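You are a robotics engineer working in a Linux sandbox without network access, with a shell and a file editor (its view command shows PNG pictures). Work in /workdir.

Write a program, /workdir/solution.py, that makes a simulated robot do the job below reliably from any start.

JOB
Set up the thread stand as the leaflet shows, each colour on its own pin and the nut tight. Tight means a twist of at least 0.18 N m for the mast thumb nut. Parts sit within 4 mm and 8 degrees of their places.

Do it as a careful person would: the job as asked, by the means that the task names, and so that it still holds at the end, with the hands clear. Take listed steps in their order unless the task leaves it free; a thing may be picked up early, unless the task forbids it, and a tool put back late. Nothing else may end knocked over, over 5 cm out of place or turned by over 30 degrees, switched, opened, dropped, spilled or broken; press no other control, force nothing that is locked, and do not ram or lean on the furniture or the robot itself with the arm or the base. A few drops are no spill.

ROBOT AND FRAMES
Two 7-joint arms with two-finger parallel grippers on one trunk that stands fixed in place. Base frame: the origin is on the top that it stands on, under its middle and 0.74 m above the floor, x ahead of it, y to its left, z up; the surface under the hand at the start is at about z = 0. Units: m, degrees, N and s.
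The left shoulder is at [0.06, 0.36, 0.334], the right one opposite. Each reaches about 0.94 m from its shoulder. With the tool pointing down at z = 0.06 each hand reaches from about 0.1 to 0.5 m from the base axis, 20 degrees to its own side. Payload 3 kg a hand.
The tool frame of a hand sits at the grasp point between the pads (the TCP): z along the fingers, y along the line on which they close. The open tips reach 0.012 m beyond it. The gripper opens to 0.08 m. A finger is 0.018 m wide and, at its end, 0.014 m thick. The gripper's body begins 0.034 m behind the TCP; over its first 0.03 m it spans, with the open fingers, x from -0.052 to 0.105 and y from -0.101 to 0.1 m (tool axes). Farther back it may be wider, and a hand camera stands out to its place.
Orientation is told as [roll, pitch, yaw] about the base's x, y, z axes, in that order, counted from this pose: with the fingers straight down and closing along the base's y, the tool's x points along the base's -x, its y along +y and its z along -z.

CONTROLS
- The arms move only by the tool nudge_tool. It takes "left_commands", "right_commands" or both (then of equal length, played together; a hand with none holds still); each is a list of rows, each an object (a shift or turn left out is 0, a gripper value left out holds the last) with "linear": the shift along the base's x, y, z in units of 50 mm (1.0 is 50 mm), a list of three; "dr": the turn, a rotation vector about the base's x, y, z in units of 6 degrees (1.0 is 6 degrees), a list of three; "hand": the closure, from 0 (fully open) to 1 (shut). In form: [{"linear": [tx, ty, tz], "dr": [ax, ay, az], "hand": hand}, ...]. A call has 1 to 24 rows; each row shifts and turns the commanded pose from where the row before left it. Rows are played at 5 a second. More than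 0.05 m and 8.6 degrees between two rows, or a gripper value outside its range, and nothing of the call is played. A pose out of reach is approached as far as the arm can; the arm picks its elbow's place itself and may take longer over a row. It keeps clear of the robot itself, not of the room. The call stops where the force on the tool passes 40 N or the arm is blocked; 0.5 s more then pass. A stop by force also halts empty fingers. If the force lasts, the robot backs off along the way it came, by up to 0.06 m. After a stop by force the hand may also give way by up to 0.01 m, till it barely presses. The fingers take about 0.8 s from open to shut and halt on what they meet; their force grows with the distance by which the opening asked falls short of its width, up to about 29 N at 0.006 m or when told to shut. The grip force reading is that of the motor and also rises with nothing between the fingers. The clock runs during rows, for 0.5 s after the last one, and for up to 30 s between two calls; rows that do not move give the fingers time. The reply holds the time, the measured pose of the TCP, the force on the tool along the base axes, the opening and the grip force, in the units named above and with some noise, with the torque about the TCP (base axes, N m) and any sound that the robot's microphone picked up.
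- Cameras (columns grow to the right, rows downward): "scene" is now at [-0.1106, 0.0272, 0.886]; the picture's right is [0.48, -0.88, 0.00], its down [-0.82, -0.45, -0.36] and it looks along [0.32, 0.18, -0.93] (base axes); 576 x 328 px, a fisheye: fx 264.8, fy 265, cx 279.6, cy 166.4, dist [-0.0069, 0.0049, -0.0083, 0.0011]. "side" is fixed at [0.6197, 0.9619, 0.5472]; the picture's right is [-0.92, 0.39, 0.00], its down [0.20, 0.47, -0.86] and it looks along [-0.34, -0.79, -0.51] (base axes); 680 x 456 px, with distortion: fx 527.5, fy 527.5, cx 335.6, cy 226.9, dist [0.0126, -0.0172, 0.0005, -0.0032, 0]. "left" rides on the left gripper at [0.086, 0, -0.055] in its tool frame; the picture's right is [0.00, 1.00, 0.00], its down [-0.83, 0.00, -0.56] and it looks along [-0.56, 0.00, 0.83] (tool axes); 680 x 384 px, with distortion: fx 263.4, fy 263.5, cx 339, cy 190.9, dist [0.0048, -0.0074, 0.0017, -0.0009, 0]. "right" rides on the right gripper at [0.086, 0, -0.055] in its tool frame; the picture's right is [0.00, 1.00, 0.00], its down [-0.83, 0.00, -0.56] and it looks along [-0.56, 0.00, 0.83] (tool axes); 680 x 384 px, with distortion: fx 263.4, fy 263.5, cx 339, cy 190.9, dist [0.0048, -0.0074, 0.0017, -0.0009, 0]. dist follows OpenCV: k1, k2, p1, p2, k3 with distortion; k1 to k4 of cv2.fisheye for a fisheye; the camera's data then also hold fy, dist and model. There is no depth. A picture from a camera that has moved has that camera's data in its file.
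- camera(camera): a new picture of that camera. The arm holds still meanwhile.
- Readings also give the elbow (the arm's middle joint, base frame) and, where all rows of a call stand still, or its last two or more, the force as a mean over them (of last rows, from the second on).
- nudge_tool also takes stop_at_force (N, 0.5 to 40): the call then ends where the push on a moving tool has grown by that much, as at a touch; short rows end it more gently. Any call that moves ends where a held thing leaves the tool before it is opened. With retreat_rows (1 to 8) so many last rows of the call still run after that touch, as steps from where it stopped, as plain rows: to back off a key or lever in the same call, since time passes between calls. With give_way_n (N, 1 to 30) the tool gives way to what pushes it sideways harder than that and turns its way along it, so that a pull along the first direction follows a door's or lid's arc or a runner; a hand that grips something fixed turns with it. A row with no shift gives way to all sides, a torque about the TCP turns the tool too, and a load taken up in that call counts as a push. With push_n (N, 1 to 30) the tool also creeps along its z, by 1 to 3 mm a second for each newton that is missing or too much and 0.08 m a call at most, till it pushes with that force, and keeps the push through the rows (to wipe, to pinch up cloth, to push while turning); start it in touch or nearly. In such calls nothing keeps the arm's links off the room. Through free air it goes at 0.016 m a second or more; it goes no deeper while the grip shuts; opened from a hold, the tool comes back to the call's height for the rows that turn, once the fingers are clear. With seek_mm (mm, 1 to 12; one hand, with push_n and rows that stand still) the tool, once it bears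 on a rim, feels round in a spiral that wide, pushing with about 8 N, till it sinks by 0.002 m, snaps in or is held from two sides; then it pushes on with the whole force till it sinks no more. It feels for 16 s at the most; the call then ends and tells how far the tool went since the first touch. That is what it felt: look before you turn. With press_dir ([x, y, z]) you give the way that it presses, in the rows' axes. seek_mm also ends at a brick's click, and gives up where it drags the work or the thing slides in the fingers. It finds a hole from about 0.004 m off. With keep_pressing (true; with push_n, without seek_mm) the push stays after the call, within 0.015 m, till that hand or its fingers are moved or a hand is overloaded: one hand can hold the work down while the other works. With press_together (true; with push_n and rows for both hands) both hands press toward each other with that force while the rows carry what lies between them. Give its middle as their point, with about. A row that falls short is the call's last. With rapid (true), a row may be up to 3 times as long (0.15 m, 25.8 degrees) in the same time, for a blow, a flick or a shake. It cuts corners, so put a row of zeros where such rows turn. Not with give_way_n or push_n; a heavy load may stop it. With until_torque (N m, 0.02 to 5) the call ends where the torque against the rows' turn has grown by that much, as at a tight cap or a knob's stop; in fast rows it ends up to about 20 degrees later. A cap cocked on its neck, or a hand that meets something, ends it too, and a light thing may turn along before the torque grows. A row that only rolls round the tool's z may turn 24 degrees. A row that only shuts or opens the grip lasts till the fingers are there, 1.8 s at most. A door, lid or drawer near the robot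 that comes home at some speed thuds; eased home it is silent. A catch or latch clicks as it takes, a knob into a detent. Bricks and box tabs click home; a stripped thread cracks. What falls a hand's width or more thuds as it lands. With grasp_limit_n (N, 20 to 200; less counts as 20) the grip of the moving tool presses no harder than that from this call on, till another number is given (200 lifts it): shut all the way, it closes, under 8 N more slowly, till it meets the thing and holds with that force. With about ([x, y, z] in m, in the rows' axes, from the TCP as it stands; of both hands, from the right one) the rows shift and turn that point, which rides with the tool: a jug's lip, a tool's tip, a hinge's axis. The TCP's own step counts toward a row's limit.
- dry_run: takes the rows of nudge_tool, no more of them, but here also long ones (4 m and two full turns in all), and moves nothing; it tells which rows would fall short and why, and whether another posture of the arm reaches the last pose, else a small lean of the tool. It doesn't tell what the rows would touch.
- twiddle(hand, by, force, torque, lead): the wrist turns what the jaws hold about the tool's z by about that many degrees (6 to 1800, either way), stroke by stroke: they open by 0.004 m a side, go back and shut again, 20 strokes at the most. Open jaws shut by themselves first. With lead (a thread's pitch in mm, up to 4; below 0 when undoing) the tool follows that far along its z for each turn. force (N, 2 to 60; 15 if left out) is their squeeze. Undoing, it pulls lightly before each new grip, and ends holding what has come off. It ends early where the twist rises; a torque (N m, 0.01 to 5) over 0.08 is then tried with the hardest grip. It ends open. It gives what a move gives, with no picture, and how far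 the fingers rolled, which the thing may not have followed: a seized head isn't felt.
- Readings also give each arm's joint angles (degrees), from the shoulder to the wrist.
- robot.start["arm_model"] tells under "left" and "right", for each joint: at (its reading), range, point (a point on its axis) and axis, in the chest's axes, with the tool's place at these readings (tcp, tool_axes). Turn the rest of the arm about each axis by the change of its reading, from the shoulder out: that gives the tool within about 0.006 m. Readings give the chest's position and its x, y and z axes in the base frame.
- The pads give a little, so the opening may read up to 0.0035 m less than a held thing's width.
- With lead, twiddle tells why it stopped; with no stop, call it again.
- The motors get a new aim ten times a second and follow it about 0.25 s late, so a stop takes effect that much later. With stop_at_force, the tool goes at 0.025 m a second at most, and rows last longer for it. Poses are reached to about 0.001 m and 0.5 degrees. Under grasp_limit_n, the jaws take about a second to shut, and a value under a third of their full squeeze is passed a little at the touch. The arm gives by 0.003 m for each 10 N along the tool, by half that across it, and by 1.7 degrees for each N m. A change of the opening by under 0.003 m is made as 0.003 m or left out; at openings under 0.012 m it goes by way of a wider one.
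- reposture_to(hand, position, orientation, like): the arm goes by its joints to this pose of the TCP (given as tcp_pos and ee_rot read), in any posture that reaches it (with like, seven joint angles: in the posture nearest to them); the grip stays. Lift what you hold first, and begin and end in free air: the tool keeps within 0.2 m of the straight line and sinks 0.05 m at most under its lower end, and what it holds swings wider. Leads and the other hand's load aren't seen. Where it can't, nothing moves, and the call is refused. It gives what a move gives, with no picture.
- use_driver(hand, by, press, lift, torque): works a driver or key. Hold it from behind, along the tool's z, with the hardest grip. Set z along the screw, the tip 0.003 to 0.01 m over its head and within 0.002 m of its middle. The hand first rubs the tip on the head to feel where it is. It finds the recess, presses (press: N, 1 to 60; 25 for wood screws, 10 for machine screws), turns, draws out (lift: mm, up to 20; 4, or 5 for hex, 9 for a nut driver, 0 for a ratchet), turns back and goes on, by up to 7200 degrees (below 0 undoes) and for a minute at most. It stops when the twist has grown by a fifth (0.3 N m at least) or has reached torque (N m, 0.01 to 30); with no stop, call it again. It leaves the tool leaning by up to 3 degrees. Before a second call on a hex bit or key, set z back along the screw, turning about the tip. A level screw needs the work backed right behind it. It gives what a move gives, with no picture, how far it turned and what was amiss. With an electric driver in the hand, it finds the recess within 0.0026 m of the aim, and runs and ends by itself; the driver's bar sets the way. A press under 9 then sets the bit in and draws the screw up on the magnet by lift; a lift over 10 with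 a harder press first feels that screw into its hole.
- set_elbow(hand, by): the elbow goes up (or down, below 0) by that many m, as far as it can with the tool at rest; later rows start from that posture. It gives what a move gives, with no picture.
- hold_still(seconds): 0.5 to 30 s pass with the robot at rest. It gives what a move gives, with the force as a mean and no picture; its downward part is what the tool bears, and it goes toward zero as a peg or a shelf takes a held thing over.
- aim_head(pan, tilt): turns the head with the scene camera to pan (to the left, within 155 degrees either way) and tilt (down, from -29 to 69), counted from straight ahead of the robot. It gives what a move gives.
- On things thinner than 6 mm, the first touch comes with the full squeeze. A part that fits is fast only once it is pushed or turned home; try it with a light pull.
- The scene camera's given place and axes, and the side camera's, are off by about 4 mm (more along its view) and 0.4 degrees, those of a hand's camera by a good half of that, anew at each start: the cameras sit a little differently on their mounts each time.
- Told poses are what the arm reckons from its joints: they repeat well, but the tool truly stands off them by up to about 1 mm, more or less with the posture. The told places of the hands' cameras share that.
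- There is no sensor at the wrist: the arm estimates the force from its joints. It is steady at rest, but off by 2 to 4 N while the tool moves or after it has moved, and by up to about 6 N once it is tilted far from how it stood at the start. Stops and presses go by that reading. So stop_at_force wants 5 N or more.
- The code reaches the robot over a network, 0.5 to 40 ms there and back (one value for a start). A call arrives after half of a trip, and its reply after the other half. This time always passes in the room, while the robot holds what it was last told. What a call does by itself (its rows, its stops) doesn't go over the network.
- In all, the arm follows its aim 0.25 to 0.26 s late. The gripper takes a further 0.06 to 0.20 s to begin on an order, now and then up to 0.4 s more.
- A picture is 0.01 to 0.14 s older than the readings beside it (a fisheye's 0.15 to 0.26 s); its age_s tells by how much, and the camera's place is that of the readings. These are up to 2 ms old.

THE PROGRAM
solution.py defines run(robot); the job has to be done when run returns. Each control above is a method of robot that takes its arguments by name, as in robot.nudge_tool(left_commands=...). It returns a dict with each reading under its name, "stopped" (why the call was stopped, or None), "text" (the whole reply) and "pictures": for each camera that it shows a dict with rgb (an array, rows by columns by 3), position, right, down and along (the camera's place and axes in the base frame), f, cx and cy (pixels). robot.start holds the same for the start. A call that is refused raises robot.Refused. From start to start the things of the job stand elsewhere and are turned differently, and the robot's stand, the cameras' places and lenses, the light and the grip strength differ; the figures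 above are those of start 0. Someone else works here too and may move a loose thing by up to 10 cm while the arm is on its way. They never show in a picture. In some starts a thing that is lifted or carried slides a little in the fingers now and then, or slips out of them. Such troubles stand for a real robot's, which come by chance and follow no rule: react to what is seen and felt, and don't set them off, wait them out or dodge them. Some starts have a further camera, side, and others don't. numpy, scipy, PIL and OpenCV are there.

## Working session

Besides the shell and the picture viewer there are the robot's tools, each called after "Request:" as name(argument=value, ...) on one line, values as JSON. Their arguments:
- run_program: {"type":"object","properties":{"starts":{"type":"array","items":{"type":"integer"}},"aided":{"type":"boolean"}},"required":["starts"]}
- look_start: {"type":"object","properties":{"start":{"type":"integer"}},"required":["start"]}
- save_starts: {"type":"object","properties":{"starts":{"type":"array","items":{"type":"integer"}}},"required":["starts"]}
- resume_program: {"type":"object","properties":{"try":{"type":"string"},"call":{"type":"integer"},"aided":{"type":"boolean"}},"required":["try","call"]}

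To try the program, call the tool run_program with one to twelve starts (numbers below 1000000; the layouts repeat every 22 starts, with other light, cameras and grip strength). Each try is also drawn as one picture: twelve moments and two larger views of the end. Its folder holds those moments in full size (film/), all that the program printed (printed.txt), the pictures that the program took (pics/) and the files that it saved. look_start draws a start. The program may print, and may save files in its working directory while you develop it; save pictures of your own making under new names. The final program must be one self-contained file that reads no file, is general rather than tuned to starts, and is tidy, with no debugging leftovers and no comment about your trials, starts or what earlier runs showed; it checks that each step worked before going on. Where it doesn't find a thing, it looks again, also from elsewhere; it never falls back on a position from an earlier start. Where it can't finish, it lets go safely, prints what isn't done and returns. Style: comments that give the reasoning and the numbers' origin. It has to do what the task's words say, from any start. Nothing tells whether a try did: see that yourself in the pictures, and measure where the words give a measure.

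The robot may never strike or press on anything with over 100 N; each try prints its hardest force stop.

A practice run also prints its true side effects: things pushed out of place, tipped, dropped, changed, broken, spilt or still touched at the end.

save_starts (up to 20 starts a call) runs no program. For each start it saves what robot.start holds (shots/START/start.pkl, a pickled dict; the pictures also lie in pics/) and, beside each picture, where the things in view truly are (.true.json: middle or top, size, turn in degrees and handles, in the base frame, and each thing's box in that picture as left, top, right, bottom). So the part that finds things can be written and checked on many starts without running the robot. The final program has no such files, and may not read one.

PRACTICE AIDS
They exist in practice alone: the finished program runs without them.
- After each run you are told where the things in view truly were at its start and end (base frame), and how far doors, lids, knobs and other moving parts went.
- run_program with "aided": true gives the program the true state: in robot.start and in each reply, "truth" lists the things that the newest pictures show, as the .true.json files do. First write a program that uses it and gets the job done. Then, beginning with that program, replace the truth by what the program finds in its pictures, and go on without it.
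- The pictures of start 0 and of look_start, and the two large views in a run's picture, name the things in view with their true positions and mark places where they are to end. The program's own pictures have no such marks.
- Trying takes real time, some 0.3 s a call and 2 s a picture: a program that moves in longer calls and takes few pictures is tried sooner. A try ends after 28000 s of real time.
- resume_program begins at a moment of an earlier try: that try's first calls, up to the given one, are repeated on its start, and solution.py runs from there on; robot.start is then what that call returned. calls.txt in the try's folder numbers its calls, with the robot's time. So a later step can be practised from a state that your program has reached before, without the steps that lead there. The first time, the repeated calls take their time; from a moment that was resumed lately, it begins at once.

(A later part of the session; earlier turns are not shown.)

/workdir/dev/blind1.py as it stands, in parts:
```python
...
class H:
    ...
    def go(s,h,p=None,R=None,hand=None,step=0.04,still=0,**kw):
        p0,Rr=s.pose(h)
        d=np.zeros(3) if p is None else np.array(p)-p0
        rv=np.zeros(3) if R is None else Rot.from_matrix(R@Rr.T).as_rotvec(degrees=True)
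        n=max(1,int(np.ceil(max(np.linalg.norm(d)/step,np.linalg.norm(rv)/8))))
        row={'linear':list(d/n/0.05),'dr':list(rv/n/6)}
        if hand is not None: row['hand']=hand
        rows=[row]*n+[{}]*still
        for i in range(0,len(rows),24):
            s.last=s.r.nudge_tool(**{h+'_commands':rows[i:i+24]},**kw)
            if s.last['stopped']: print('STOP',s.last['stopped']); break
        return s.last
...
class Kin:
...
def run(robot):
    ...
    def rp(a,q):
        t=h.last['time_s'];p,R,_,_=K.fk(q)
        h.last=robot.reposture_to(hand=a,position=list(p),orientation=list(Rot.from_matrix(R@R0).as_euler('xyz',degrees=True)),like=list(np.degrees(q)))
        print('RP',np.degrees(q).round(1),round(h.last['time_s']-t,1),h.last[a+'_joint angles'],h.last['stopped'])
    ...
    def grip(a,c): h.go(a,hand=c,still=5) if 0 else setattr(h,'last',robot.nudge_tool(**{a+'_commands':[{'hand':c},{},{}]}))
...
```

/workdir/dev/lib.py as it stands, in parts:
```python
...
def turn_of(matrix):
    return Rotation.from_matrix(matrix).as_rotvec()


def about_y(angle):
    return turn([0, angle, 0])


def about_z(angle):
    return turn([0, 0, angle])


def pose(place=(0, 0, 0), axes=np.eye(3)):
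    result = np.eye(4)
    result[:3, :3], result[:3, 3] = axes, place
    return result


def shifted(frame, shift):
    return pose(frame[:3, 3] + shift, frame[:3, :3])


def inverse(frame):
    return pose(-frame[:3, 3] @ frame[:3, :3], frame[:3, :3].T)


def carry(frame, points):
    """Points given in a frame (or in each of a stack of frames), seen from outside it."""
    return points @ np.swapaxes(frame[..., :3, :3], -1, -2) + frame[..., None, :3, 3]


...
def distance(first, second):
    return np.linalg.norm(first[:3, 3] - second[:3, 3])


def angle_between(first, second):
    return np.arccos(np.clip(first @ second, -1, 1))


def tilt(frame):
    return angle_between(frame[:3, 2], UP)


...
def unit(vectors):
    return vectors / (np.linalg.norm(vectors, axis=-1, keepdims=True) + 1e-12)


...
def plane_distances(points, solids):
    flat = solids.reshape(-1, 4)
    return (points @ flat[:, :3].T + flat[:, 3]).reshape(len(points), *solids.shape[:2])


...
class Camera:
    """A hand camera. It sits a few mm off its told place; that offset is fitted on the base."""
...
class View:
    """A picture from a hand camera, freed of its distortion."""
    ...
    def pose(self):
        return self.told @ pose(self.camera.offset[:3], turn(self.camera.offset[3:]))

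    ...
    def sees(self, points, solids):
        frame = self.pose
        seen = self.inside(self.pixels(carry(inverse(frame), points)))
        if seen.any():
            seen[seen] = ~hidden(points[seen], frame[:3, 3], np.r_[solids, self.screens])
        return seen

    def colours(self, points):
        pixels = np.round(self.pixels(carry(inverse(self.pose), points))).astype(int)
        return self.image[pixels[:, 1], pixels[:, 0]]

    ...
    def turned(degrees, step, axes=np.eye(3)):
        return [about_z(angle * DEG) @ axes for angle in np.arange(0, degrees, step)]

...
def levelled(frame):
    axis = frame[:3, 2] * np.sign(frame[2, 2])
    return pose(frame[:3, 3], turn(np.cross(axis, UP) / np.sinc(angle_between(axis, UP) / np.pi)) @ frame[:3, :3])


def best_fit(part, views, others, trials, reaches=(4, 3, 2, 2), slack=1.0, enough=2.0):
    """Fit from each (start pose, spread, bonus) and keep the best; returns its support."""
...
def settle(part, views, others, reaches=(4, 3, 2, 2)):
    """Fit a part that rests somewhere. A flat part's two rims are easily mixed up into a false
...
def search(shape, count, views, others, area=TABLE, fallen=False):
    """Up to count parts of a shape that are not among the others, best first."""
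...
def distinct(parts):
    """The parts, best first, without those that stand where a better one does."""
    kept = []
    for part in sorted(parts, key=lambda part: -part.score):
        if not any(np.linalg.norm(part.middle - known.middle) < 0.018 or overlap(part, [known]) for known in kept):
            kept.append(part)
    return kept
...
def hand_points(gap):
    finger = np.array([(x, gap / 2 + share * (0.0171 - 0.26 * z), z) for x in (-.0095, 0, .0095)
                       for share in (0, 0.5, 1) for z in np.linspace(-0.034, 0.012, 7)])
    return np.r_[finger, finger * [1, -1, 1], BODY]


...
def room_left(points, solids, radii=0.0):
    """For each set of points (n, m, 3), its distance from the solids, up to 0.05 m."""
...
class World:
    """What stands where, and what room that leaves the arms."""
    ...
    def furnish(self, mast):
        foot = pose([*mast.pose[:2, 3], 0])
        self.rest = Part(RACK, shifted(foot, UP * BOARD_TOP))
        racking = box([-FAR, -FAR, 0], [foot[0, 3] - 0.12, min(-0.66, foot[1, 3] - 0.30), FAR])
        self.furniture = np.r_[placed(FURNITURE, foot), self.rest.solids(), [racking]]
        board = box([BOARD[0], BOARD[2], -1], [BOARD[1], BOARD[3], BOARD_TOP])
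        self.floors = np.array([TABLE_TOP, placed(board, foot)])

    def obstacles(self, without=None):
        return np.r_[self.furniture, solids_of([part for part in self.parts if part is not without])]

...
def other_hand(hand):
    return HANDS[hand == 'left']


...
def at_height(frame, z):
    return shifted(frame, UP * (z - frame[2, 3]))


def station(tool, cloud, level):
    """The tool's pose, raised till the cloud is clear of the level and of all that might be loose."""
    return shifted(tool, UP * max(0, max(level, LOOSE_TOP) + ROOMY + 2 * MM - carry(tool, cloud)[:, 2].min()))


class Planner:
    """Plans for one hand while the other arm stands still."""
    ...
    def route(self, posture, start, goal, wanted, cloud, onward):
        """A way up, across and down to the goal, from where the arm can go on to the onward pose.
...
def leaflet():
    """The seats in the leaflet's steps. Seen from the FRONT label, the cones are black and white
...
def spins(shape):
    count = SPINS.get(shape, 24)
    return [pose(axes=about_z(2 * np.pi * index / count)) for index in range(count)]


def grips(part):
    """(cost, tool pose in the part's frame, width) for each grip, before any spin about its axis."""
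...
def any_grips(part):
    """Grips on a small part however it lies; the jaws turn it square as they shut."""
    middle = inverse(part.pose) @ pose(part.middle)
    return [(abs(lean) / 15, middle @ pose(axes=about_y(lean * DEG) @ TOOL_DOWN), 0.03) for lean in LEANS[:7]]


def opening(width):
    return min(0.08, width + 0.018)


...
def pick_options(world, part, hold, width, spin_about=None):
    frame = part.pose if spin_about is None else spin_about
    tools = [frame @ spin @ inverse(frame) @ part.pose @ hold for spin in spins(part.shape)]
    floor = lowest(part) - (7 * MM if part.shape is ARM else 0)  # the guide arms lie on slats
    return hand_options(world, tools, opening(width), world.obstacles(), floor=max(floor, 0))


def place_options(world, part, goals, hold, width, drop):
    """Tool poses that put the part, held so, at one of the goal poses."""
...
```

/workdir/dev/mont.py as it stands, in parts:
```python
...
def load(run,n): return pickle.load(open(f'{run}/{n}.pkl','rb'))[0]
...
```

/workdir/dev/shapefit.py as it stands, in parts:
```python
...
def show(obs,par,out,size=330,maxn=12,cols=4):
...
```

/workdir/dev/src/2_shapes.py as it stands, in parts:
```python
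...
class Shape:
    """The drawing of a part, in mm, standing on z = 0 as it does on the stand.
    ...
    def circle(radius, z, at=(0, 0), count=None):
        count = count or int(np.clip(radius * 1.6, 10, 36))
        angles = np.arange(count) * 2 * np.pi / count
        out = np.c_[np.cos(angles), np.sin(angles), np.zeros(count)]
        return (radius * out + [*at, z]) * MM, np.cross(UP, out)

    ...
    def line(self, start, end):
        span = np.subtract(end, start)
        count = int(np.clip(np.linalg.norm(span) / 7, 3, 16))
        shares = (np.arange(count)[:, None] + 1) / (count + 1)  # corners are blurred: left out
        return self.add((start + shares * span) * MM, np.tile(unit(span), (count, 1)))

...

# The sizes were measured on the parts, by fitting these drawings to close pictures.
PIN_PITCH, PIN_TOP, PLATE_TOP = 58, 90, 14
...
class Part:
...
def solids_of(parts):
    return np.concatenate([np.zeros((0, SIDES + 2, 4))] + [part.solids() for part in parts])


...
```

```bash
cd /workdir && cat > dev/src/8_rig.py <<'E'
# --------------------------------------------------------------------- moves

TOUCH = 7  # N; the force reading is off by up to 4 N in motion
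LENS, GAZE = np.array([0.086, 0, -0.055]), unit(np.array([-0.56, 0, 0.83]))  # of a hand camera


class Mishap(Exception):
    """A step didn't go as planned; it may be tried again."""


def viewpoint(target, away, yaw=0, pitch=0):
    """The tool pose whose camera looks at the target; at a pitch of 34 degrees it looks straight down."""
    axes = about_z(yaw * DEG) @ about_y(pitch * DEG) @ TOOL_DOWN
    return pose(np.array(target) - axes @ (LENS + away * GAZE), axes)


def rows_along(poses):
    shifts = np.diff(poses[:, :3, 3], axis=0) / 0.05
    turns = turn_of(poses[1:, :3, :3] @ poses[:-1, :3, :3].swapaxes(1, 2)) / (6 * DEG)
    return [{'linear': shift, 'dr': swing} for shift, swing in zip(shifts.tolist(), turns.tolist())]


class Rig:
    """The robot. One hand works at a time, while the other is parked."""

    def __init__(self, robot):
        self.robot, self.readings = robot, robot.start
        self.world = World(robot.start)
        self.cameras = {hand: Camera() for hand in HANDS}
        self.hand, self.parked = None, {}
        self.load, self.hold = None, None  # the part in the hand, and the tool's pose in its frame

    @property
    def tool(self):
        axes = Rotation.from_euler('xyz', self.readings[f'{self.hand}_ee_rot'], degrees=True).as_matrix()
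        return pose(self.readings[f'{self.hand}_tcp_pos'], axes @ TOOL_DOWN)

    @property
    def gap(self):
        return self.readings[f'{self.hand}_finger_gap']

    @property
    def cloud(self):
        """The points of the hand and its load, in the tool's frame."""
        points = hand_points(self.gap)
        return np.r_[points, carry(inverse(self.hold), self.load.shape.bulk)] if self.load else points

    def posture(self, hand):
        return np.radians(self.readings[f'{hand}_joint angles']) * self.world.arms[hand].signs

    def planner(self):
        return Planner(self.world, self.hand, self.posture(other_hand(self.hand)), self.load)

    def call(self, control, **arguments):
        """Use a control of the robot; returns why it was stopped, or None."""
        try:
            self.readings = getattr(self.robot, control)(**arguments)
        except self.robot.Refused as refusal:
            raise Mishap(f'{control} was refused: {refusal}') from refusal
        if self.load:
            self.load.pose = self.tool @ inverse(self.hold)
        return self.readings['stopped']

    def nudge(self, rows, **options):
        stopped = self.call('nudge_tool', **{f'{self.hand}_commands': rows}, **options)
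        if self.load and stopped:
            self.call('hold_still', seconds=1.2)  # jaws that have lost their load need this long to shut
        if self.load and self.gap < 4 * MM:
            part, self.load = self.load, None
            self.world.forget(part)
            raise Mishap(f'the {part.shape.name} has slipped out of the fingers')
        return stopped

    def move(self, poses, **options):
        """Go through the poses and let the arm settle. The rows are counted from the measured
        pose, which takes out what friction has left of the last move."""
        for first in range(0, len(poses), 20):
            path = np.r_[[self.tool], leg(self.tool, poses[first], 0.045), poses[first + 1:first + 20]]
            stopped = self.nudge(rows_along(path)[:22] + [{}] * 2, **options)
            if stopped:
                return stopped
            if distance(self.tool, path[-1]) > 8 * MM:
                raise Mishap(f'the {self.hand} arm fell short')
        return None

    def go(self, poses):
        stopped = self.move(poses)
        if stopped:
            raise Mishap(f'the {self.hand} arm was stopped: {stopped}')

    def feel_to(self, goal, step=0.03, force=TOUCH):
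        """Go straight and slowly, up to a touch; shorter steps touch more gently. True if it got there."""
        return not self.move(leg(self.tool, goal, step), stop_at_force=force)

    def set_gap(self, gap):
        if abs(gap - self.gap) > 2 * MM:
            self.nudge([{'hand': float(np.clip(1 - gap / 0.08, 0, 1))}, {}, {}])

    def release(self, gap):
        self.load = None
        self.set_gap(gap)

    def swing(self, postures):
        tool, signs = self.tool, self.world.arms[self.hand].signs
        angles = Rotation.from_matrix(tool[:3, :3] @ TOOL_DOWN).as_euler('xyz', degrees=True)
        for posture in postures:
            stopped = self.call('reposture_to', hand=self.hand, position=tool[:3, 3].tolist(),
                                orientation=angles.tolist(), like=np.degrees(posture * signs).tolist())
            if stopped:
                raise Mishap(f'the {self.hand} elbow was stopped: {stopped}')

    def within_reach(self, goal):
        rows = rows_along(np.r_[[self.tool], leg(self.tool, goal)])
        return 'fall short' not in self.robot.dry_run(**{f'{self.hand}_commands': rows})['text']

    def approach(self, tools, costs, level=0.0, extra_cost=None):
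        """Go to the station over the best of these tool poses, and return that pose."""
        planner, cloud = self.planner(), self.cloud
        tops = [station(tool, cloud, level) for tool in tools]
        extra_cost = extra_cost or (lambda posture: 0.1 * abs(posture - self.posture(self.hand)).sum())
        stances = sorted(planner.stances(tools, costs, tops), key=lambda way: way[0] + extra_cost(way[2]))
        for _, index, posture in stances[:12]:
            steps = planner.route(self.posture(self.hand), self.tool, tops[index], posture, cloud, tools[index])
            if steps:
                for step in steps:
                    (self.swing if isinstance(step, list) else self.go)(step)
                if distance(tops[index], tools[index]) < MM or self.within_reach(tools[index]):
                    return tools[index]
        raise Mishap(f'the {self.hand} arm finds no way there')

    def go_to_any(self, tools):
        """Go to the first of these poses in free air that can be reached."""
        solids = np.r_[self.world.obstacles(self.load), LOOSE[None]]
        free = room_left(carry(np.array(tools), self.cloud), solids) > ROOMY
        self.approach([tool for tool, ok in zip(tools, free) if ok], 0.4 * np.arange(free.sum()))

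    def park(self):
        side = 1 if self.hand == 'left' else -1
        self.go_to_any([pose([x, side * y, z], TOOL_DOWN) for z in (0.3, 0.34) for x in (0.38, 0.44) for y in (0.5, 0.45)])
        self.parked[self.hand] = self.posture(self.hand)

    def use(self, hand):
        if hand != self.hand:
            self.hand = other_hand(hand)
            self.park()
            self.hand = hand

    def look(self):
        picture = self.robot.camera(camera=self.hand)['pictures'][self.hand]
        return View(picture, self.cameras[self.hand], self.tool, self.gap)


E
cat > dev/src/9a_watch.py <<'E'
# ------------------------------------------------------------- keeping watch

# In the order in which they are searched for: what is tall hides what is low.
COUNTS = {BASE: 1, MAST: 1, CONE: 4, HOLDER: 4, ARM: 2, PAD: 4, NUT: 1, SPACER: 1}
GONE = 0.3  # a part that the picture supports less than this is not where it was
STRIPS = {'right': (-0.42, -0.22, -0.02), 'left': (0.08, 0.3, 0.52)}  # y of the overview's pictures
# The threads, on a cone's shoulder: brightness against the table, and blue against green.
THREADS = {'black': (0.19, 1.05), 'green': (0.29, 0.61), 'khaki': (0.66, 0.71), 'white': (0.9, 1.0)}
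SHOULDER = Shape.circle(18.5, 101.6, count=24)[0]
# How far a part may be from where it is thought to be: in the jaws (tool's axes), the mast in its
# socket, and a part on its pin.
IN_HAND = [1.5 * MM, MM, 1.5 * MM, 0.5 * DEG, 2 * DEG, DEG]
IN_SOCKET = [1.5 * MM, 1.5 * MM, 0.7 * MM, 0.7 * DEG, 0.7 * DEG, 2 * DEG]
ON_PIN = [1.5 * MM, 1.5 * MM, 4 * MM, DEG, DEG, 4 * DEG]


def around(point, reach):
    return point[0] - reach, point[0] + reach, point[1] - reach, point[1] + reach


def thread_misfit(cone, colour):
    level, blue = np.median(cone.tints, axis=0) if cone.tints else THREADS[colour]
    return (np.log(level / THREADS[colour][0]) / 0.3) ** 2 + ((blue - THREADS[colour][1]) / 0.08) ** 2


class Watch(Rig):
    """Finds the parts, and keeps track of them."""

    def __init__(self, robot):
        super().__init__(robot)
        self.steps = leaflet()
        self.seats = [seat for step in self.steps for seat in step]
        self.overviews = 0

    def known(self, shape):
        return [part for part in self.world.parts if part.shape is shape]

    def loose(self, shape):
        return [part for part in self.known(shape) if all(seat.part is not part for seat in self.seats)]

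    def carrier(self, seat):
        return self.known(seat.carrier)[0]

    def place_of(self, seat):
        return self.carrier(seat).pose @ seat.local

    def in_view(self, part):
        """What may hide a part; a load is among each picture's own screens."""
        fixed = [self.world.rest] if self.world.rest else []
        return [other for other in self.world.parts + fixed if other is not part and other is not self.load]

    def carry_along(self, carrier, before):
        change = carrier.pose @ inverse(before)
        for seat in self.seats:
            if seat.part and seat.part is not carrier and carrier.shape in (BASE, seat.carrier):
                seat.part.pose = change @ seat.part.pose

    def views_from(self, stations):
        """A picture from each list of alternative tool poses, as far as the arm gets there."""
        views = []
        for tools in stations:
            try:
                self.go_to_any(tools)
                views.append(self.look())
            except Mishap as mishap:
                print(f'A picture is left out: {mishap}')
        return views

    def overview(self, hand, pitch):
        """Pictures of this hand's half of the table, from other places each time."""
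        dx, dy = 0.05 * np.sin(2.4 * self.overviews), 0.06 * np.sin(1.3 * self.overviews)
        x = 0.5 - 0.22 * pitch / 34 + dx
        self.use(hand)
        self.set_gap(0.08)
        strips = sorted(STRIPS[hand], key=lambda y: abs(y - self.tool[1, 3]))
        return self.views_from([[viewpoint((x + ahead, share * y + dy, 0), 0.41 + higher, pitch=pitch)
                                 for share in (1, 0.85) for ahead in (0, 0.05) for higher in (0, 0.03)]
                                for y in strips])

    def overviews_by_both(self):
        """Straight down, which shows the flat parts best; and aslant, for the tall ones."""
        first = self.hand or 'right'
        views = [self.overview(hand, pitch) for hand in (first, other_hand(first)) for pitch in (34, 0)]
        self.overviews += 1
        return views[0] + views[2], views[1] + views[3]

    def views_round(self, point, away):
        """Two pictures of a spot, with the hand turned far apart."""
        return self.views_from([[viewpoint(point, away + more, side * yaw) for more in (0, 0.05, 0.1)
                                 for yaw in (60, 80, 40, 20)] for side in (1, -1)])

    def find(self, shape, views, area=TABLE):
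        """Add those parts of a shape that are missing, as far as the pictures show them."""
        count, others = COUNTS[shape] - len(self.known(shape)), self.in_view(None)
        if shape is MAST:
            others = self.world.parts  # it stands inside its rest
        found = search(shape, count, views, others, area) if count else []
        if sum(part.score > SURE for part in found) < count or shape is NUT and count:
            found = distinct(found + search(shape, count, views, others, area, fallen=True))[:count]
        self.world.parts += found
        for view in views if shape is CONE else []:
            self.note_threads(view)

    def note_threads(self, view):
        for cone in self.loose(CONE):
            spots = carry(cone.pose, SHOULDER)
            spots = spots[view.sees(spots, solids_of(self.world.parts))]
            if len(spots) > 8:
                rgb = np.median(view.colours(spots), axis=0) + 1
                cone.tints.append((rgb.mean() / view.light, rgb[2] / rgb[1]))

    def calibrate(self, views):
        """Fit a camera's offset on its mount, together with the base that its pictures show."""
        base = self.known(BASE)[0]
        if views:
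            fit(base, views, self.in_view(base), LEVEL, (8, 6, 4, 3, 2, 2),
                prior=at_height(levelled(base.pose), 0), camera=views[0].camera)

    def survey(self):
        """Find the base and calibrate on it; find the mast, which tells where the furniture is;
        calibrate from nearer by; and find the rest."""
        down, aslant = [], []
        while not self.known(MAST):
            if self.overviews == 3:
                raise Unfinished('the base or the mast was not found')
            down, aslant = self.overviews_by_both()
            self.find(BASE, down + aslant)
            if self.known(BASE):
                for camera in self.cameras.values():
                    self.calibrate([view for view in down + aslant if view.camera is camera])
                self.find(MAST, aslant + down)
        self.world.furnish(self.known(MAST)[0])
        for hand in (self.hand, other_hand(self.hand)):
            self.use(hand)
            near = self.views_round(self.known(BASE)[0].middle, 0.25)
            for view in near:
                self.watch(view)
            self.calibrate(near + [view for view in down + aslant if view.camera is self.cameras[hand]])
        for _ in range(2):
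            for shape in COUNTS:
                self.find(shape, down + aslant)
            if len(self.world.parts) == sum(COUNTS.values()) or self.overviews > 1:
                break
            down, aslant = self.overviews_by_both()

    def hunt(self, shape):
        """Look for a missing part: first where one was last seen, then all over the table."""
        before = len(self.known(shape))
        spot = self.world.last_seen.pop(shape, None)
        if spot is not None:
            spot = np.r_[np.clip(spot[0], 0.2, 0.5), spot[1], 0]
            self.use('left' if spot[1] > 0 else 'right')
            self.set_gap(0.08)
            above = [viewpoint(spot + [ahead, 0, 0], away, pitch=34) for away in (0.33, 0.38) for ahead in (0, 0.05)]
            self.find(shape, self.views_from([above]) + self.views_round(spot, 0.3), around(spot, 0.2))
        for _ in range(2):
            if len(self.known(shape)) == before:
                down, aslant = self.overviews_by_both()
                self.find(shape, down + aslant)
        if len(self.known(shape)) == before:
            raise Unfinished(f'a {shape.name} was not found')

    def watch(self, view):
        """Follow those loose things in the picture that someone has moved."""
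        for part in [part for shape in COUNTS for part in self.loose(shape) if part is not self.load]:
            if distance(part.pose, view.pose) > 0.42:
                continue
            others = self.in_view(part)
            score, shown = best_fit(Part(part.shape, part.pose), [view], others, [(part.pose, LEVEL, 0)], (5, 3, 2), 1.3)
            if shown > 0.5 and score < GONE + 0.1:
                for again in search(part.shape, 1, [view], others, around(part.middle, 0.13)):
                    if again.score > max(0.5, score + 0.25):
                        print(f'A {part.shape.name} has been moved by {distance(again.pose, part.pose) / MM:.0f} mm.')
                        before, part.pose = part.pose, again.pose
                        self.carry_along(part, before)
        self.note_threads(view)

    def track(self, seat, views):
        """Fit the base, and the mast if that carries the seat, to close pictures."""
        for shape, spread in ((BASE, LEVEL), (MAST, IN_SOCKET))[:1 + (seat.carrier is MAST)]:
            part = self.known(shape)[0]
            before = part.pose
            score, _ = best_fit(part, views, self.in_view(part), [(before, spread, 0)], (8, 5, 3, 2, 2), 1.5)
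            if score < GONE:
                part.pose = before
                if shape is seat.carrier:
                    raise Mishap(f'the {shape.name} is not where it was')
            self.carry_along(part, before)

    def look_at_load(self):
        """A picture, from which the load's place in the jaws is measured: it may have slid."""
        view, part, tool = self.look(), self.load, self.tool
        slides = [pose(np.array([x, 0, z]) * MM, about_y(angle * DEG))
                  for angle in (0, 8, -8, 16, -16) for x, z in ((0, 0), (0, 4), (4, 0), (-4, 0), (0, -4), (0, 8))]
        trials = [(tool @ slide @ inverse(self.hold), (tool[:3, :3], IN_HAND), 0.05 * (index == 0))
                  for index, slide in enumerate(slides)]
        score, _ = best_fit(part, [view], [], trials, (8, 5, 3, 2, 2), slack=1.5, enough=SURE)
        if score < GONE:
            part.pose = tool @ inverse(self.hold)
            raise Mishap(f'the {part.shape.name} is not seen in the jaws')
        self.hold = inverse(part.pose) @ tool
        view.screens = np.r_[view.screens, part.solids()]
        return view

    def sits(self, seat, views):
        """Fit the seat's part, at any height on its pin. True if it is home."""
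        place = self.place_of(seat)
        trials = [(shifted(place, UP * height), ON_PIN, 0.1 * (height == 0))
                  for height in np.arange(0, seat.entry, 5 * MM)]
        score, _ = best_fit(seat.part, views, self.in_view(seat.part), trials, (6, 4, 3, 2), 1.5, enough=SURE)
        return score > GONE and distance(seat.part.pose, place) < 4 * MM


E
cat > dev/src/9b_job.py <<'E'
# ------------------------------------------------------------------- the job

HOVER = 0.012  # a part is aimed from this far over its pin
MISSES = [(0, 0), (0, 0), (1, 0), (-1, 0), (0, 1), (0, -1)]  # in units of a seat's play, along the tool's x and y
GOOD_ENOUGH = 2.5  # the cost of a plan that needs no bettering
TWIST, LEAST_TWIST = 0.3, 0.22  # N m: asked for, and accepted; the job wants 0.18

Plan = namedtuple('Plan', 'cost hand part width takes seat goals')


class Unfinished(Exception):
    """The job can't go on."""


class Job(Watch):
    # ---- choosing what to do

    def effort(self, hand, part, options, level):
        """The cost of this hand's best stance for one of the options; infinite if it has none."""
        tools, costs = options
        idle = other_hand(hand)
        planner = Planner(self.world, hand, self.parked.get(idle, self.posture(idle)), part)
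        stances = planner.stances(tools, costs, [at_height(tool, max(tool[2, 3], level)) for tool in tools])
        return stances[0][0] if stances else np.inf

    def best_plan(self, part, holds, seat, goals, drop, to_beat=np.inf):
        """The cheapest way to take the part in one of the holds and put it at one of the goal poses."""
        best = None
        for cost, hold, width, frame in holds:
            if cost + 1 > to_beat:
                break
            takes = pick_options(self.world, part, hold, width, frame)
            puts = place_options(self.world, part, goals, hold, width, drop) if takes[0] else ([], [])
            for hand in HANDS if puts[0] else ():
                lifted = LOOSE_TOP + ROOMY + hold[2, 3]
                total = cost + self.effort(hand, part, takes, lifted) + 0.3 * (hand != self.hand)
                if total < to_beat:
                    total += self.effort(hand, part, puts, max(lifted, puts[0][0][2, 3] + (seat.entry if seat else 0) + ROOMY))
                if total < to_beat:
                    best, to_beat = Plan(total, hand, part, width, takes, seat, goals), total
        return best

    def direct_plan(self, part, seat, to_beat=np.inf):
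        holds = grips(part)
        if seat.shape is NUT:  # it is turned about the tool's own axis
            holds = [grip for grip in holds if grip[1][2, 2] < -0.999]
        goals = [self.place_of(seat) @ spin for spin in spins(part.shape)]
        return self.best_plan(part, holds, seat, goals, seat.drop, to_beat)

    def pairs(self, seats):
        """Which loose parts may go to which of these seats."""
        parts = self.loose(seats[0].shape)
        if seats[0].shape is not CONE:
            return [(part, seats[0]) for part in parts]
        which, where = linear_sum_assignment([[thread_misfit(part, seat.name) for seat in seats] for part in parts])
        return [(parts[index], seats[other]) for index, other in zip(which, where)]

    def choose(self, seats):
        """The easiest part first: that clears the way for the others."""
        best = None
        for part, seat in self.pairs(seats):
            best = self.direct_plan(part, seat, best.cost if best else np.inf) or best
            if best and best.cost < GOOD_ENOUGH:
                break
        for part, seat in self.pairs(seats):
            best = best or self.staging_plan(part, seat)
        if best is None:
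            raise Mishap(f'no way is found to take a {seats[0].shape.name}')
        return best

    def free_spots(self, part):
        """Places on the mast's board or on the bare table beside it, the roomiest first."""
        base, board = self.known(BASE)[0], self.world.floors[1:]
        spots = np.array([(x, y, 0.0) for x in np.arange(0.2, 0.53, 0.02)
                          for y in np.arange(self.world.rest.pose[1, 3] - 0.08, base.pose[1, 3] + 0.05, 0.02)])
        off_board = plane_distances(spots, board)[:, 0, [0, 1, 3, 4]].max(axis=1)
        spots[:, 2] = np.where(off_board < 0, BOARD_TOP, 0)
        spots = spots[abs(off_board) > part.shape.radius + 0.01]
        room = plane_distances(spots + UP * 4 * MM, self.world.obstacles(part)).max(axis=2).min(axis=1)
        order = np.argsort(-np.minimum(room, 0.1) + 0.1 * np.hypot(spots[:, 0] - 0.38, spots[:, 1]))
        chosen = []
        for spot in spots[order][room[order] > part.shape.radius + 0.015]:
            if all(np.linalg.norm(spot - other) > 0.05 for other in chosen):
                chosen.append(spot)
        return chosen[:6]

    def staging_plan(self, part, seat):
        """A part that no one grip brings to its seat is first put down elsewhere: stood up, if
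        it can be, and else as it lies, in the open."""
        spots, lying = self.free_spots(part), part.pose
        for spot in spots:
            part.pose = pose(spot)
            onward = self.direct_plan(part, seat)
            part.pose = lying
            plan = onward and self.best_plan(part, grips(part), None, standing_poses(part.shape, spot), 6 * MM)
            if plan:
                return plan
        for spot in spots:
            if np.linalg.norm((spot - part.middle)[:2]) > 0.04:
                plan = self.best_plan(part, any_grips(part), None, lying_poses(part, spot), 6 * MM)
                if plan:
                    return plan
        return None

    # ---- taking and putting

    def take(self, plan):
        """Look from the station and again from just over the part, so that a part that is being
        moved shows as two pictures that disagree; then grip it and lift it."""
        part, planned = plan.part, plan.part.pose
        top = carry(planned, part.shape.bulk)[:, 2].max()
        self.use(plan.hand)
        self.set_gap(opening(plan.width))
        hold = inverse(planned) @ self.approach(*plan.takes, level=top)
        views = []
        for last in (False, True):
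            views.append(self.look())
            self.watch(views[-1])
            others = self.in_view(part)
            if distance(part.pose, planned) < 6 * MM and settle(part, views, others, (6, 4, 3, 2))[0] < GONE:
                self.world.forget(part)
                raise Mishap(f'a {part.shape.name} is not where it was')
            tool = part.pose @ hold
            room = room_left(carry(leg(self.tool, tool, 0.015), self.cloud), self.world.obstacles(part)).min()
            if distance(part.pose, planned) > 6 * MM or angle_between(part.pose[:3, 2], planned[:3, 2]) > 6 * DEG or room < 0:
                raise Mishap(f'things have changed round a {part.shape.name}')
            goal = tool if last else at_height(tool, max(tool[2, 3], min(top + 0.024, self.tool[2, 3])))
            if not self.feel_to(goal, 0.01) and distance(self.tool, goal) > 3 * MM:
                raise Mishap(f'the hand met something on its way down to a {part.shape.name}')
        self.set_gap(0)
        if abs(self.gap - plan.width) > 0.25 * plan.width + 3 * MM:
            self.release(opening(plan.width))
            raise Mishap(f'the jaws did not get hold of a {part.shape.name}')
        self.load, self.hold = part, inverse(part.pose) @ self.tool
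        if not self.feel_to(shifted(self.tool, UP * 0.035), force=20):  # the mast's rest is 30 mm deep
            raise Mishap(f'the {part.shape.name} does not come free')

    def put_down(self, goals):
        part, width = self.load, self.gap
        tool = self.approach(*place_options(self.world, part, goals, self.hold, width, 6 * MM))
        self.watch(self.look_at_load() if part.score > GONE else self.look())
        if room_left(carry(leg(self.tool, tool, 0.015), self.cloud), self.world.obstacles(part)).min() < 0:
            raise Mishap('the spot is no longer free')
        self.feel_to(shifted(tool, UP * 0.015))
        self.feel_to(shifted(tool, -UP * 2 * MM), 2 * MM)
        self.release(opening(width))
        if tilt(part.pose) < 30 * DEG:  # it falls square onto its foot
            part.pose = levelled(part.pose)
        self.feel_to(shifted(self.tool, UP * 0.03))

    def aimed(self, seat, end, height, miss=(0, 0)):
        """The tool pose that holds the load at a height over its seat; end tells how it is turned."""
        tool = self.carrier(seat).pose @ at_height(end, seat.local[2, 3] + height) @ self.hold
        across = tool[:3, 1] * [1, 1, 0]
        return shifted(tool, seat.play * (miss[0] * np.cross(UP, across) + miss[1] * across))

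    def look_from_aside(self, seat):
        """The load hides its pin, so the first picture is taken from a step aside."""
        here, solids = self.tool, self.world.obstacles(self.load)
        asides = [shifted(here, here[:3, 1] * [1, 1, 0] * step) for step in (0.03, -0.03, 0.015, -0.015, 0)]
        room = room_left(carry(np.array(asides), self.cloud), solids)
        self.feel_to(asides[np.minimum(room, 0.01).argmax()])
        view = self.look_at_load()
        self.watch(view)
        self.track(seat, [view])
        self.feel_to(here)
        return view

    def aim(self, seat, end, aside):
        """Hover over the pin till a picture shows load and pin in line."""
        for _ in range(4):
            hover = self.aimed(seat, end, seat.entry + HOVER)
            if np.linalg.norm((hover - self.tool)[:2, 3]) > 0.015:
                raise Mishap(f'the seat of the {seat.name} has moved')
            if not self.feel_to(at_height(hover, max(hover[2, 3], self.tool[2, 3]))) or not self.feel_to(hover):
                raise Mishap(f'the {seat.name} met something over its seat')
            self.track(seat, [aside, self.look_at_load()])
            if distance(self.aimed(seat, end, seat.entry + HOVER), self.tool) < 2 * MM:
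                return
        raise Mishap(f'the {seat.name} does not come to rest over its seat')

    def height_over(self, seat):
        return (inverse(self.place_of(seat)) @ self.load.pose)[2, 3]

    def thread(self, seat, end, miss):
        """Lower the load onto its pin. False if it has met the rim instead."""
        if self.feel_to(self.aimed(seat, end, seat.entry + 3 * MM, miss), 3 * MM):
            self.feel_to(self.aimed(seat, end, seat.entry - seat.lead - 2 * MM, miss), 2 * MM)
        if seat.shape is NUT and self.height_over(seat) < seat.entry + 2 * MM:
            # A light push while it turns centres the nut on the stud's tip and starts the thread.
            self.nudge([{'dr': [0, 0, -2]}] * 20, push_n=5)
            if self.height_over(seat) > seat.entry - seat.lead:
                self.feel_to(shifted(self.tool, UP * HOVER))
                self.nudge([{'dr': [0, 0, 2]}] * 20)
        return self.height_over(seat) < seat.entry - seat.lead + MM

    def put_on(self, seat, goals):
        part, width = self.load, self.gap
        options = place_options(self.world, part, goals, self.hold, width, seat.drop)
        wound_back = (lambda posture: posture[6]) if seat.shape is NUT else None
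        tool = self.approach(*options, level=self.place_of(seat)[2, 3] + seat.entry, extra_cost=wound_back)
        end = inverse(self.carrier(seat).pose) @ tool @ inverse(self.hold)
        aside = self.look_from_aside(seat)
        for miss in MISSES:
            self.aim(seat, end, aside)
            if self.thread(seat, end, miss):
                break
            print(f'The {seat.name} has met the rim of its seat.')
        else:
            self.feel_to(shifted(self.tool, UP * HOVER))
            raise Mishap(f'the {seat.name} does not go on')
        if seat.shape is not NUT:
            lowest_height = end[2, 3] - seat.local[2, 3]
            self.feel_to(self.aimed(seat, end, lowest_height - MM, miss), 4 * MM)
        self.release(opening(max(width, self.plan.width)))
        seat.part = part
        if seat.shape is NUT:
            self.tighten(seat)
        self.check(seat)

    def tighten(self, seat):
        """Run the nut down stroke by stroke, with the tool on the stud's axis, up to the twist."""
        place = self.place_of(seat)
        self.feel_to(pose(carry(place, np.array([[0, 0, self.height_of_nut + 0.014]]))[0], self.tool[:3, :3]))

    def check(self, seat):
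        """Draw the hand off and see that the part is home; if not, it counts as loose again."""
        part, place = seat.part, self.place_of(seat)
        part.pose = place
        top = place[2, 3] + max(seat.entry, part.shape.height)
        self.feel_to(at_height(self.tool, max(self.tool[2, 3], top + 0.024)), force=12)
        views = [self.look()]
        self.track(seat, views)
        if not self.sits(seat, views):
            views += self.views_round(place[:3, 3], 0.22)
            self.track(seat, views)
            if not self.sits(seat, views):
                seat.part = None
                if part.score < FOUND:
                    self.world.forget(part)
                raise Mishap(f'the {seat.name} is not home')
        print(f'The {seat.name} is on.')

    # ---- the whole

    def set_aside(self):
        """Put the load down on a free spot."""
        for spot in self.free_spots(self.load):
            try:
                return self.put_down(standing_poses(self.load.shape, spot) + lying_poses(self.load, spot))
            except Mishap as mishap:
                print(f'Setting aside: {mishap}.')
                if not self.load:
                    return None
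        raise Unfinished(f'there is nowhere to put the {self.load.shape.name}')

    def do_step(self, seats):
        for _ in range(6 + 4 * len(seats)):
            wanting = [seat for seat in seats if seat.part is None]
            if not wanting:
                return
            try:
                if not self.loose(wanting[0].shape):
                    self.hunt(wanting[0].shape)
                self.plan = plan = self.choose(wanting)
                self.take(plan)
                if plan.seat:
                    self.put_on(plan.seat, plan.goals)
                else:
                    self.put_down(plan.goals)
            except Mishap as mishap:
                print(f'Once more: {mishap}.')
                if self.load:
                    self.set_aside()
        if any(seat.part is None for seat in seats):
            raise Unfinished('the tries are used up')


def run(robot):
    job = Job(robot)
    try:
        job.survey()
        for seats in job.steps:
            job.do_step(seats)
    except (Unfinished, Mishap) as reason:
        print(f'Stopping: {reason}.')
    job.park()
E
```

```text
(no output)
```

```bash
cd /workdir && cat runs/012_start0/printed.txt | cut -c1-420 | head -30; echo; tail -12 runs/009_start0/printed.txt | cut -c1-400; grep -h " in " runs/009_start0/printed.txt | cut -c1-260
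```

```text
tw 290.8 [0.3491, 0.1535, 0.2357] [0.2, -0.3, -33.7] F [-0.9, -0.8, -1.1] T [-0.01, -0.19, -0.05] gap 0.0394 0.0 None
    ['right_mean force: [-1.0, -0.74, -1.19]', 'right_joint angles: [40.9, 14.0, 20.6, 116.3, -6.7, 50.6, 99.0]', 'fingers rolled: 920.0', 'strokes: 6']
tw 353.1 [0.3487, 0.1545, 0.2332] [0.3, -0.6, -34.4] F [-2.0, 0.2, -0.6] T [-0.07, -0.39, 0.07] gap 0.0394 0.0 None
    ['right_mean force: [-2.05, 0.25, -0.69]', 'right_joint angles: [44.2, 14.0, 17.3, 116.3, -6.2, 50.2, 99.4]', 'fingers rolled: 900.0', 'strokes: 6']
tw 378.8 [0.3489, 0.1544, 0.2324] [-0.1, -0.4, 28.2] F [-2.3, -1.1, -1.7] T [-0.11, -0.34, 0.05] gap 0.04 0.0 the twist at the wrist rose to the torque asked for
    ['right_mean force: [-2.29, -1.0, -1.69]', 'right_joint angles: [37.7, 14.7, 24.1, 116.4, -8.1, 50.2, 38.1]', 'fingers rolled: 155.0', 'strokes: 3', 'stopped: the twist at the wrist rose to the torque asked for']

nut grip 200.0 [0.3051, -0.2235, 0.0215] [0.0, 0.0, 89.8] F [-1.2, 0.4, 0.7] T [-0.17, -0.36, 0.08] gap 0.0253 28.8 None
nut up 203.3 [0.3068, -0.2235, 0.2697] [-0.2, -0.1, 90.4] F [-1.1, -1.3, -0.4] T [0.0, -0.3, -0.04] gap 0.0253 28.8 None
STOP stopped in row 4 (right hand): the force on the tool changed by as much as was asked; the commanded pose now lies on the row's line, as far along as the tool got
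nut on 208.2 [0.3496, 0.1535, 0.2482] [-0.2, 0.0, 46.0] F [-1.4, -0.5, -0.1] T [-0.02, -0.26, 0.04] gap 0.0253 28.7 stopped in row 4 (right hand): the force on the tool changed by as much as was asked; the commanded pose now lies on the row's line, as far along as the tool got
tw 228.8 [0.3498, 0.1535, 0.2471] [-0.1, 0.2, -133.8] F [-1.5, -0.2, -0.5] T [-0.01, -0.25, 0.12] gap 0.0 5.3 the grip shut on nothing
['heard: thud', 'stops so far: 1, the hardest at 118 N', 'fingers rolled: 0.0', 'strokes: 0', 'stopped: the grip shut on nothing']
tw 230.8 [0.3498, 0.1535, 0.2471] [-0.1, 0.2, -133.8] F [-1.4, -0.2, -0.4] T [-0.01, -0.23, 0.12] gap 0.0 5.8 the jaws are shut, and hold nothing
['stops so far: 1, the hardest at 118 N', 'fingers rolled: 0.0', 'strokes: 0', 'stopped: the jaws are shut, and hold nothing']
tw 232.9 [0.3498, 0.1535, 0.2471] [-0.1, 0.2, -133.8] F [-1.2, 0.1, -0.5] T [-0.04, -0.23, 0.11] gap 0.0 5.1 the jaws are shut, and hold nothing
['stops so far: 1, the hardest at 118 N', 'fingers rolled: 0.0', 'strokes: 0', 'stopped: the jaws are shut, and hold nothing']
tw 234.9 [0.3498, 0.1535, 0.2471] [-0.1, 0.2, -133.8] F [-1.3, -0.2, -0.5] T [0.0, -0.23, 0.11] gap 0.0 5.7 the jaws are shut, and hold nothing
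['stops so far: 1, the hardest at 118 N', 'fingers rolled: 0.0', 'strokes: 0', 'stopped: the jaws are shut, and hold nothing']
pad1 in 25.3 [0.2921, 0.0943, 0.0612] [-0.3, -0.1, -0.1] F [-0.8, 0.8, -0.8] T [-0.19, -0.17, 0.04] gap 0.0486 27.0 None
STOP stopped in row 1 (right hand): the force on the tool changed by as much as was asked; the commanded pose now lies on the row's line, as far along as the tool got
pad2 down 32.8 [0.3416, -0.0119, 0.0299] [-0.3, -0.2, 0.0] F [-1.0, -0.3, 0.7] T [-0.12, -0.13, 0.09] gap 0.0794 0.0 stopped in row 1 (right hand): the force on the tool changed by as much as was asked; the commanded pose now lies on the row's line, as far alo
STOP stopped in row 4 (right hand): the force on the tool changed by as much as was asked; the commanded pose now lies on the row's line, as far along as the tool got
pad2 in 42.9 [0.2899, 0.2105, 0.102] [0.0, -0.1, 90.0] F [0.0, 1.3, -0.2] T [-0.1, -0.12, 0.08] gap 0.0 17.2 stopped in row 4 (right hand): the force on the tool changed by as much as was asked; the commanded pose now lies on the row's line, as far along as th
STOP stopped in row 20 (right hand): the force on the tool changed by as much as was asked; the commanded pose now lies on the row's line, as far along as the tool got
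hol1 in 64.8 [0.2923, 0.0945, 0.0645] [0.2, 0.0, 0.0] F [-1.5, -1.4, 3.4] T [-0.1, -0.06, 0.1] gap 0.0349 26.5 stopped in row 20 (right hand): the force on the tool changed by as much as was asked; the commanded pose now lies on the row's line, as far along as
STOP stopped in row 12 (right hand): the force on the tool changed by as much as was asked; the commanded pose now lies on the row's line, as far along as the tool got
hol2 in 85.3 [0.2897, 0.2105, 0.0951] [0.0, -0.3, 90.1] F [-2.8, 1.5, 0.2] T [-0.21, -0.45, -0.09] gap 0.0358 28.4 stopped in row 12 (right hand): the force on the tool changed by as much as was asked; the commanded pose now lies on the row's line, as far alon
STOP stopped in row 12 (right hand): the force on the tool changed by as much as was asked; the commanded pose now lies on the row's line, as far along as the tool got
mast in 106.5 [0.3497, 0.1545, 0.2038] [0.1, -0.1, 46.5] F [-0.6, -0.1, -0.3] T [-0.08, -0.11, 0.18] gap 0.0099 29.0 stopped in row 12 (right hand): the force on the tool changed by as much as was asked; the commanded pose now lies on the row's line, as far al
con1 in 122.3 [0.2957, 0.4098, 0.2213] [0.0, 0.0, 50.3] F [0.0, 2.0, 1.2] T [-0.2, -0.25, -0.14] gap 0.0 21.1 None
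STOP stopped in row 4 (left hand): the force on the tool passed its limit at 118 N (the readings are from after the stop); the commanded pose is now the measured one
STOP stopped in row 1 (left hand): the force on the tool changed by as much as was asked; the commanded pose now lies on the row's line, as far along as the tool got
arm1 down 133.8 [0.321, 0.5214, 0.0903] [-0.6, -0.2, -3.9] F [0.0, -2.0, 8.2] T [-0.64, -0.09, -0.19] gap 0.0358 0.1 stopped in row 1 (left hand): the force on the tool changed by as much as was asked; the commanded pose now lies on the row's line, as far alon
STOP stopped in row 2 (left hand): the force on the tool changed by as much as was asked; the commanded pose now lies on the row's line, as far along as the tool got
arm1 in 143.2 [0.3489, 0.1538, 0.2471] [0.1, 0.0, -43.6] F [0.2, -0.6, 1.1] T [0.0, -0.09, 0.0] gap 0.0 23.4 stopped in row 2 (left hand): the force on the tool changed by as much as was asked; the commanded pose now lies on the row's line, as far along as the
STOP stopped in row 2 (right hand): the force on the tool changed by as much as was asked; the commanded pose now lies on the row's line, as far along as the tool got
spa down 153.1 [0.3185, -0.1205, 0.0296] [0.3, -0.2, -0.1] F [-3.1, 0.5, 1.5] T [0.02, -0.32, 0.07] gap 0.048 0.1 stopped in row 2 (right hand): the force on the tool changed by as much as was asked; the commanded pose now lies on the row's line, as far along 
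STOP stopped in row 13 (right hand): the force on the tool changed by as much as was asked; the commanded pose now lies on the row's line, as far along as the tool got
spa in 164.9 [0.3494, 0.1537, 0.2117] [0.1, 0.2, 46.7] F [-1.0, 1.2, 0.9] T [-0.14, -0.25, -0.01] gap 0.0218 29.1 stopped in row 13 (right hand): the force on the tool changed by as much as was asked; the commanded pose now lies on the row's line, as far along
STOP stopped in row 9 (left hand): the force on the tool changed by as much as was asked; the commanded pose now lies on the row's line, as far along as the tool got
arm2 in 186.7 [0.3491, 0.1534, 0.2205] [-0.2, 0.2, 46.1] F [0.1, -0.7, 1.0] T [0.18, -0.16, 0.05] gap 0.0195 28.6 stopped in row 9 (left hand): the force on the tool changed by as much as was asked; the commanded pose now lies on the row's line, as far along a
STOP stopped in row 4 (right hand): the force on the tool changed by as much as was asked; the commanded pose now lies on the row's line, as far along as the tool got
nut on 208.2 [0.3496, 0.1535, 0.2482] [-0.2, 0.0, 46.0] F [-1.4, -0.5, -0.1] T [-0.02, -0.26, 0.04] gap 0.0253 28.7 stopped in row 4 (right hand): the force on the tool changed by as much as was asked; the commanded pose now lies on the row's line, as far alon
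```

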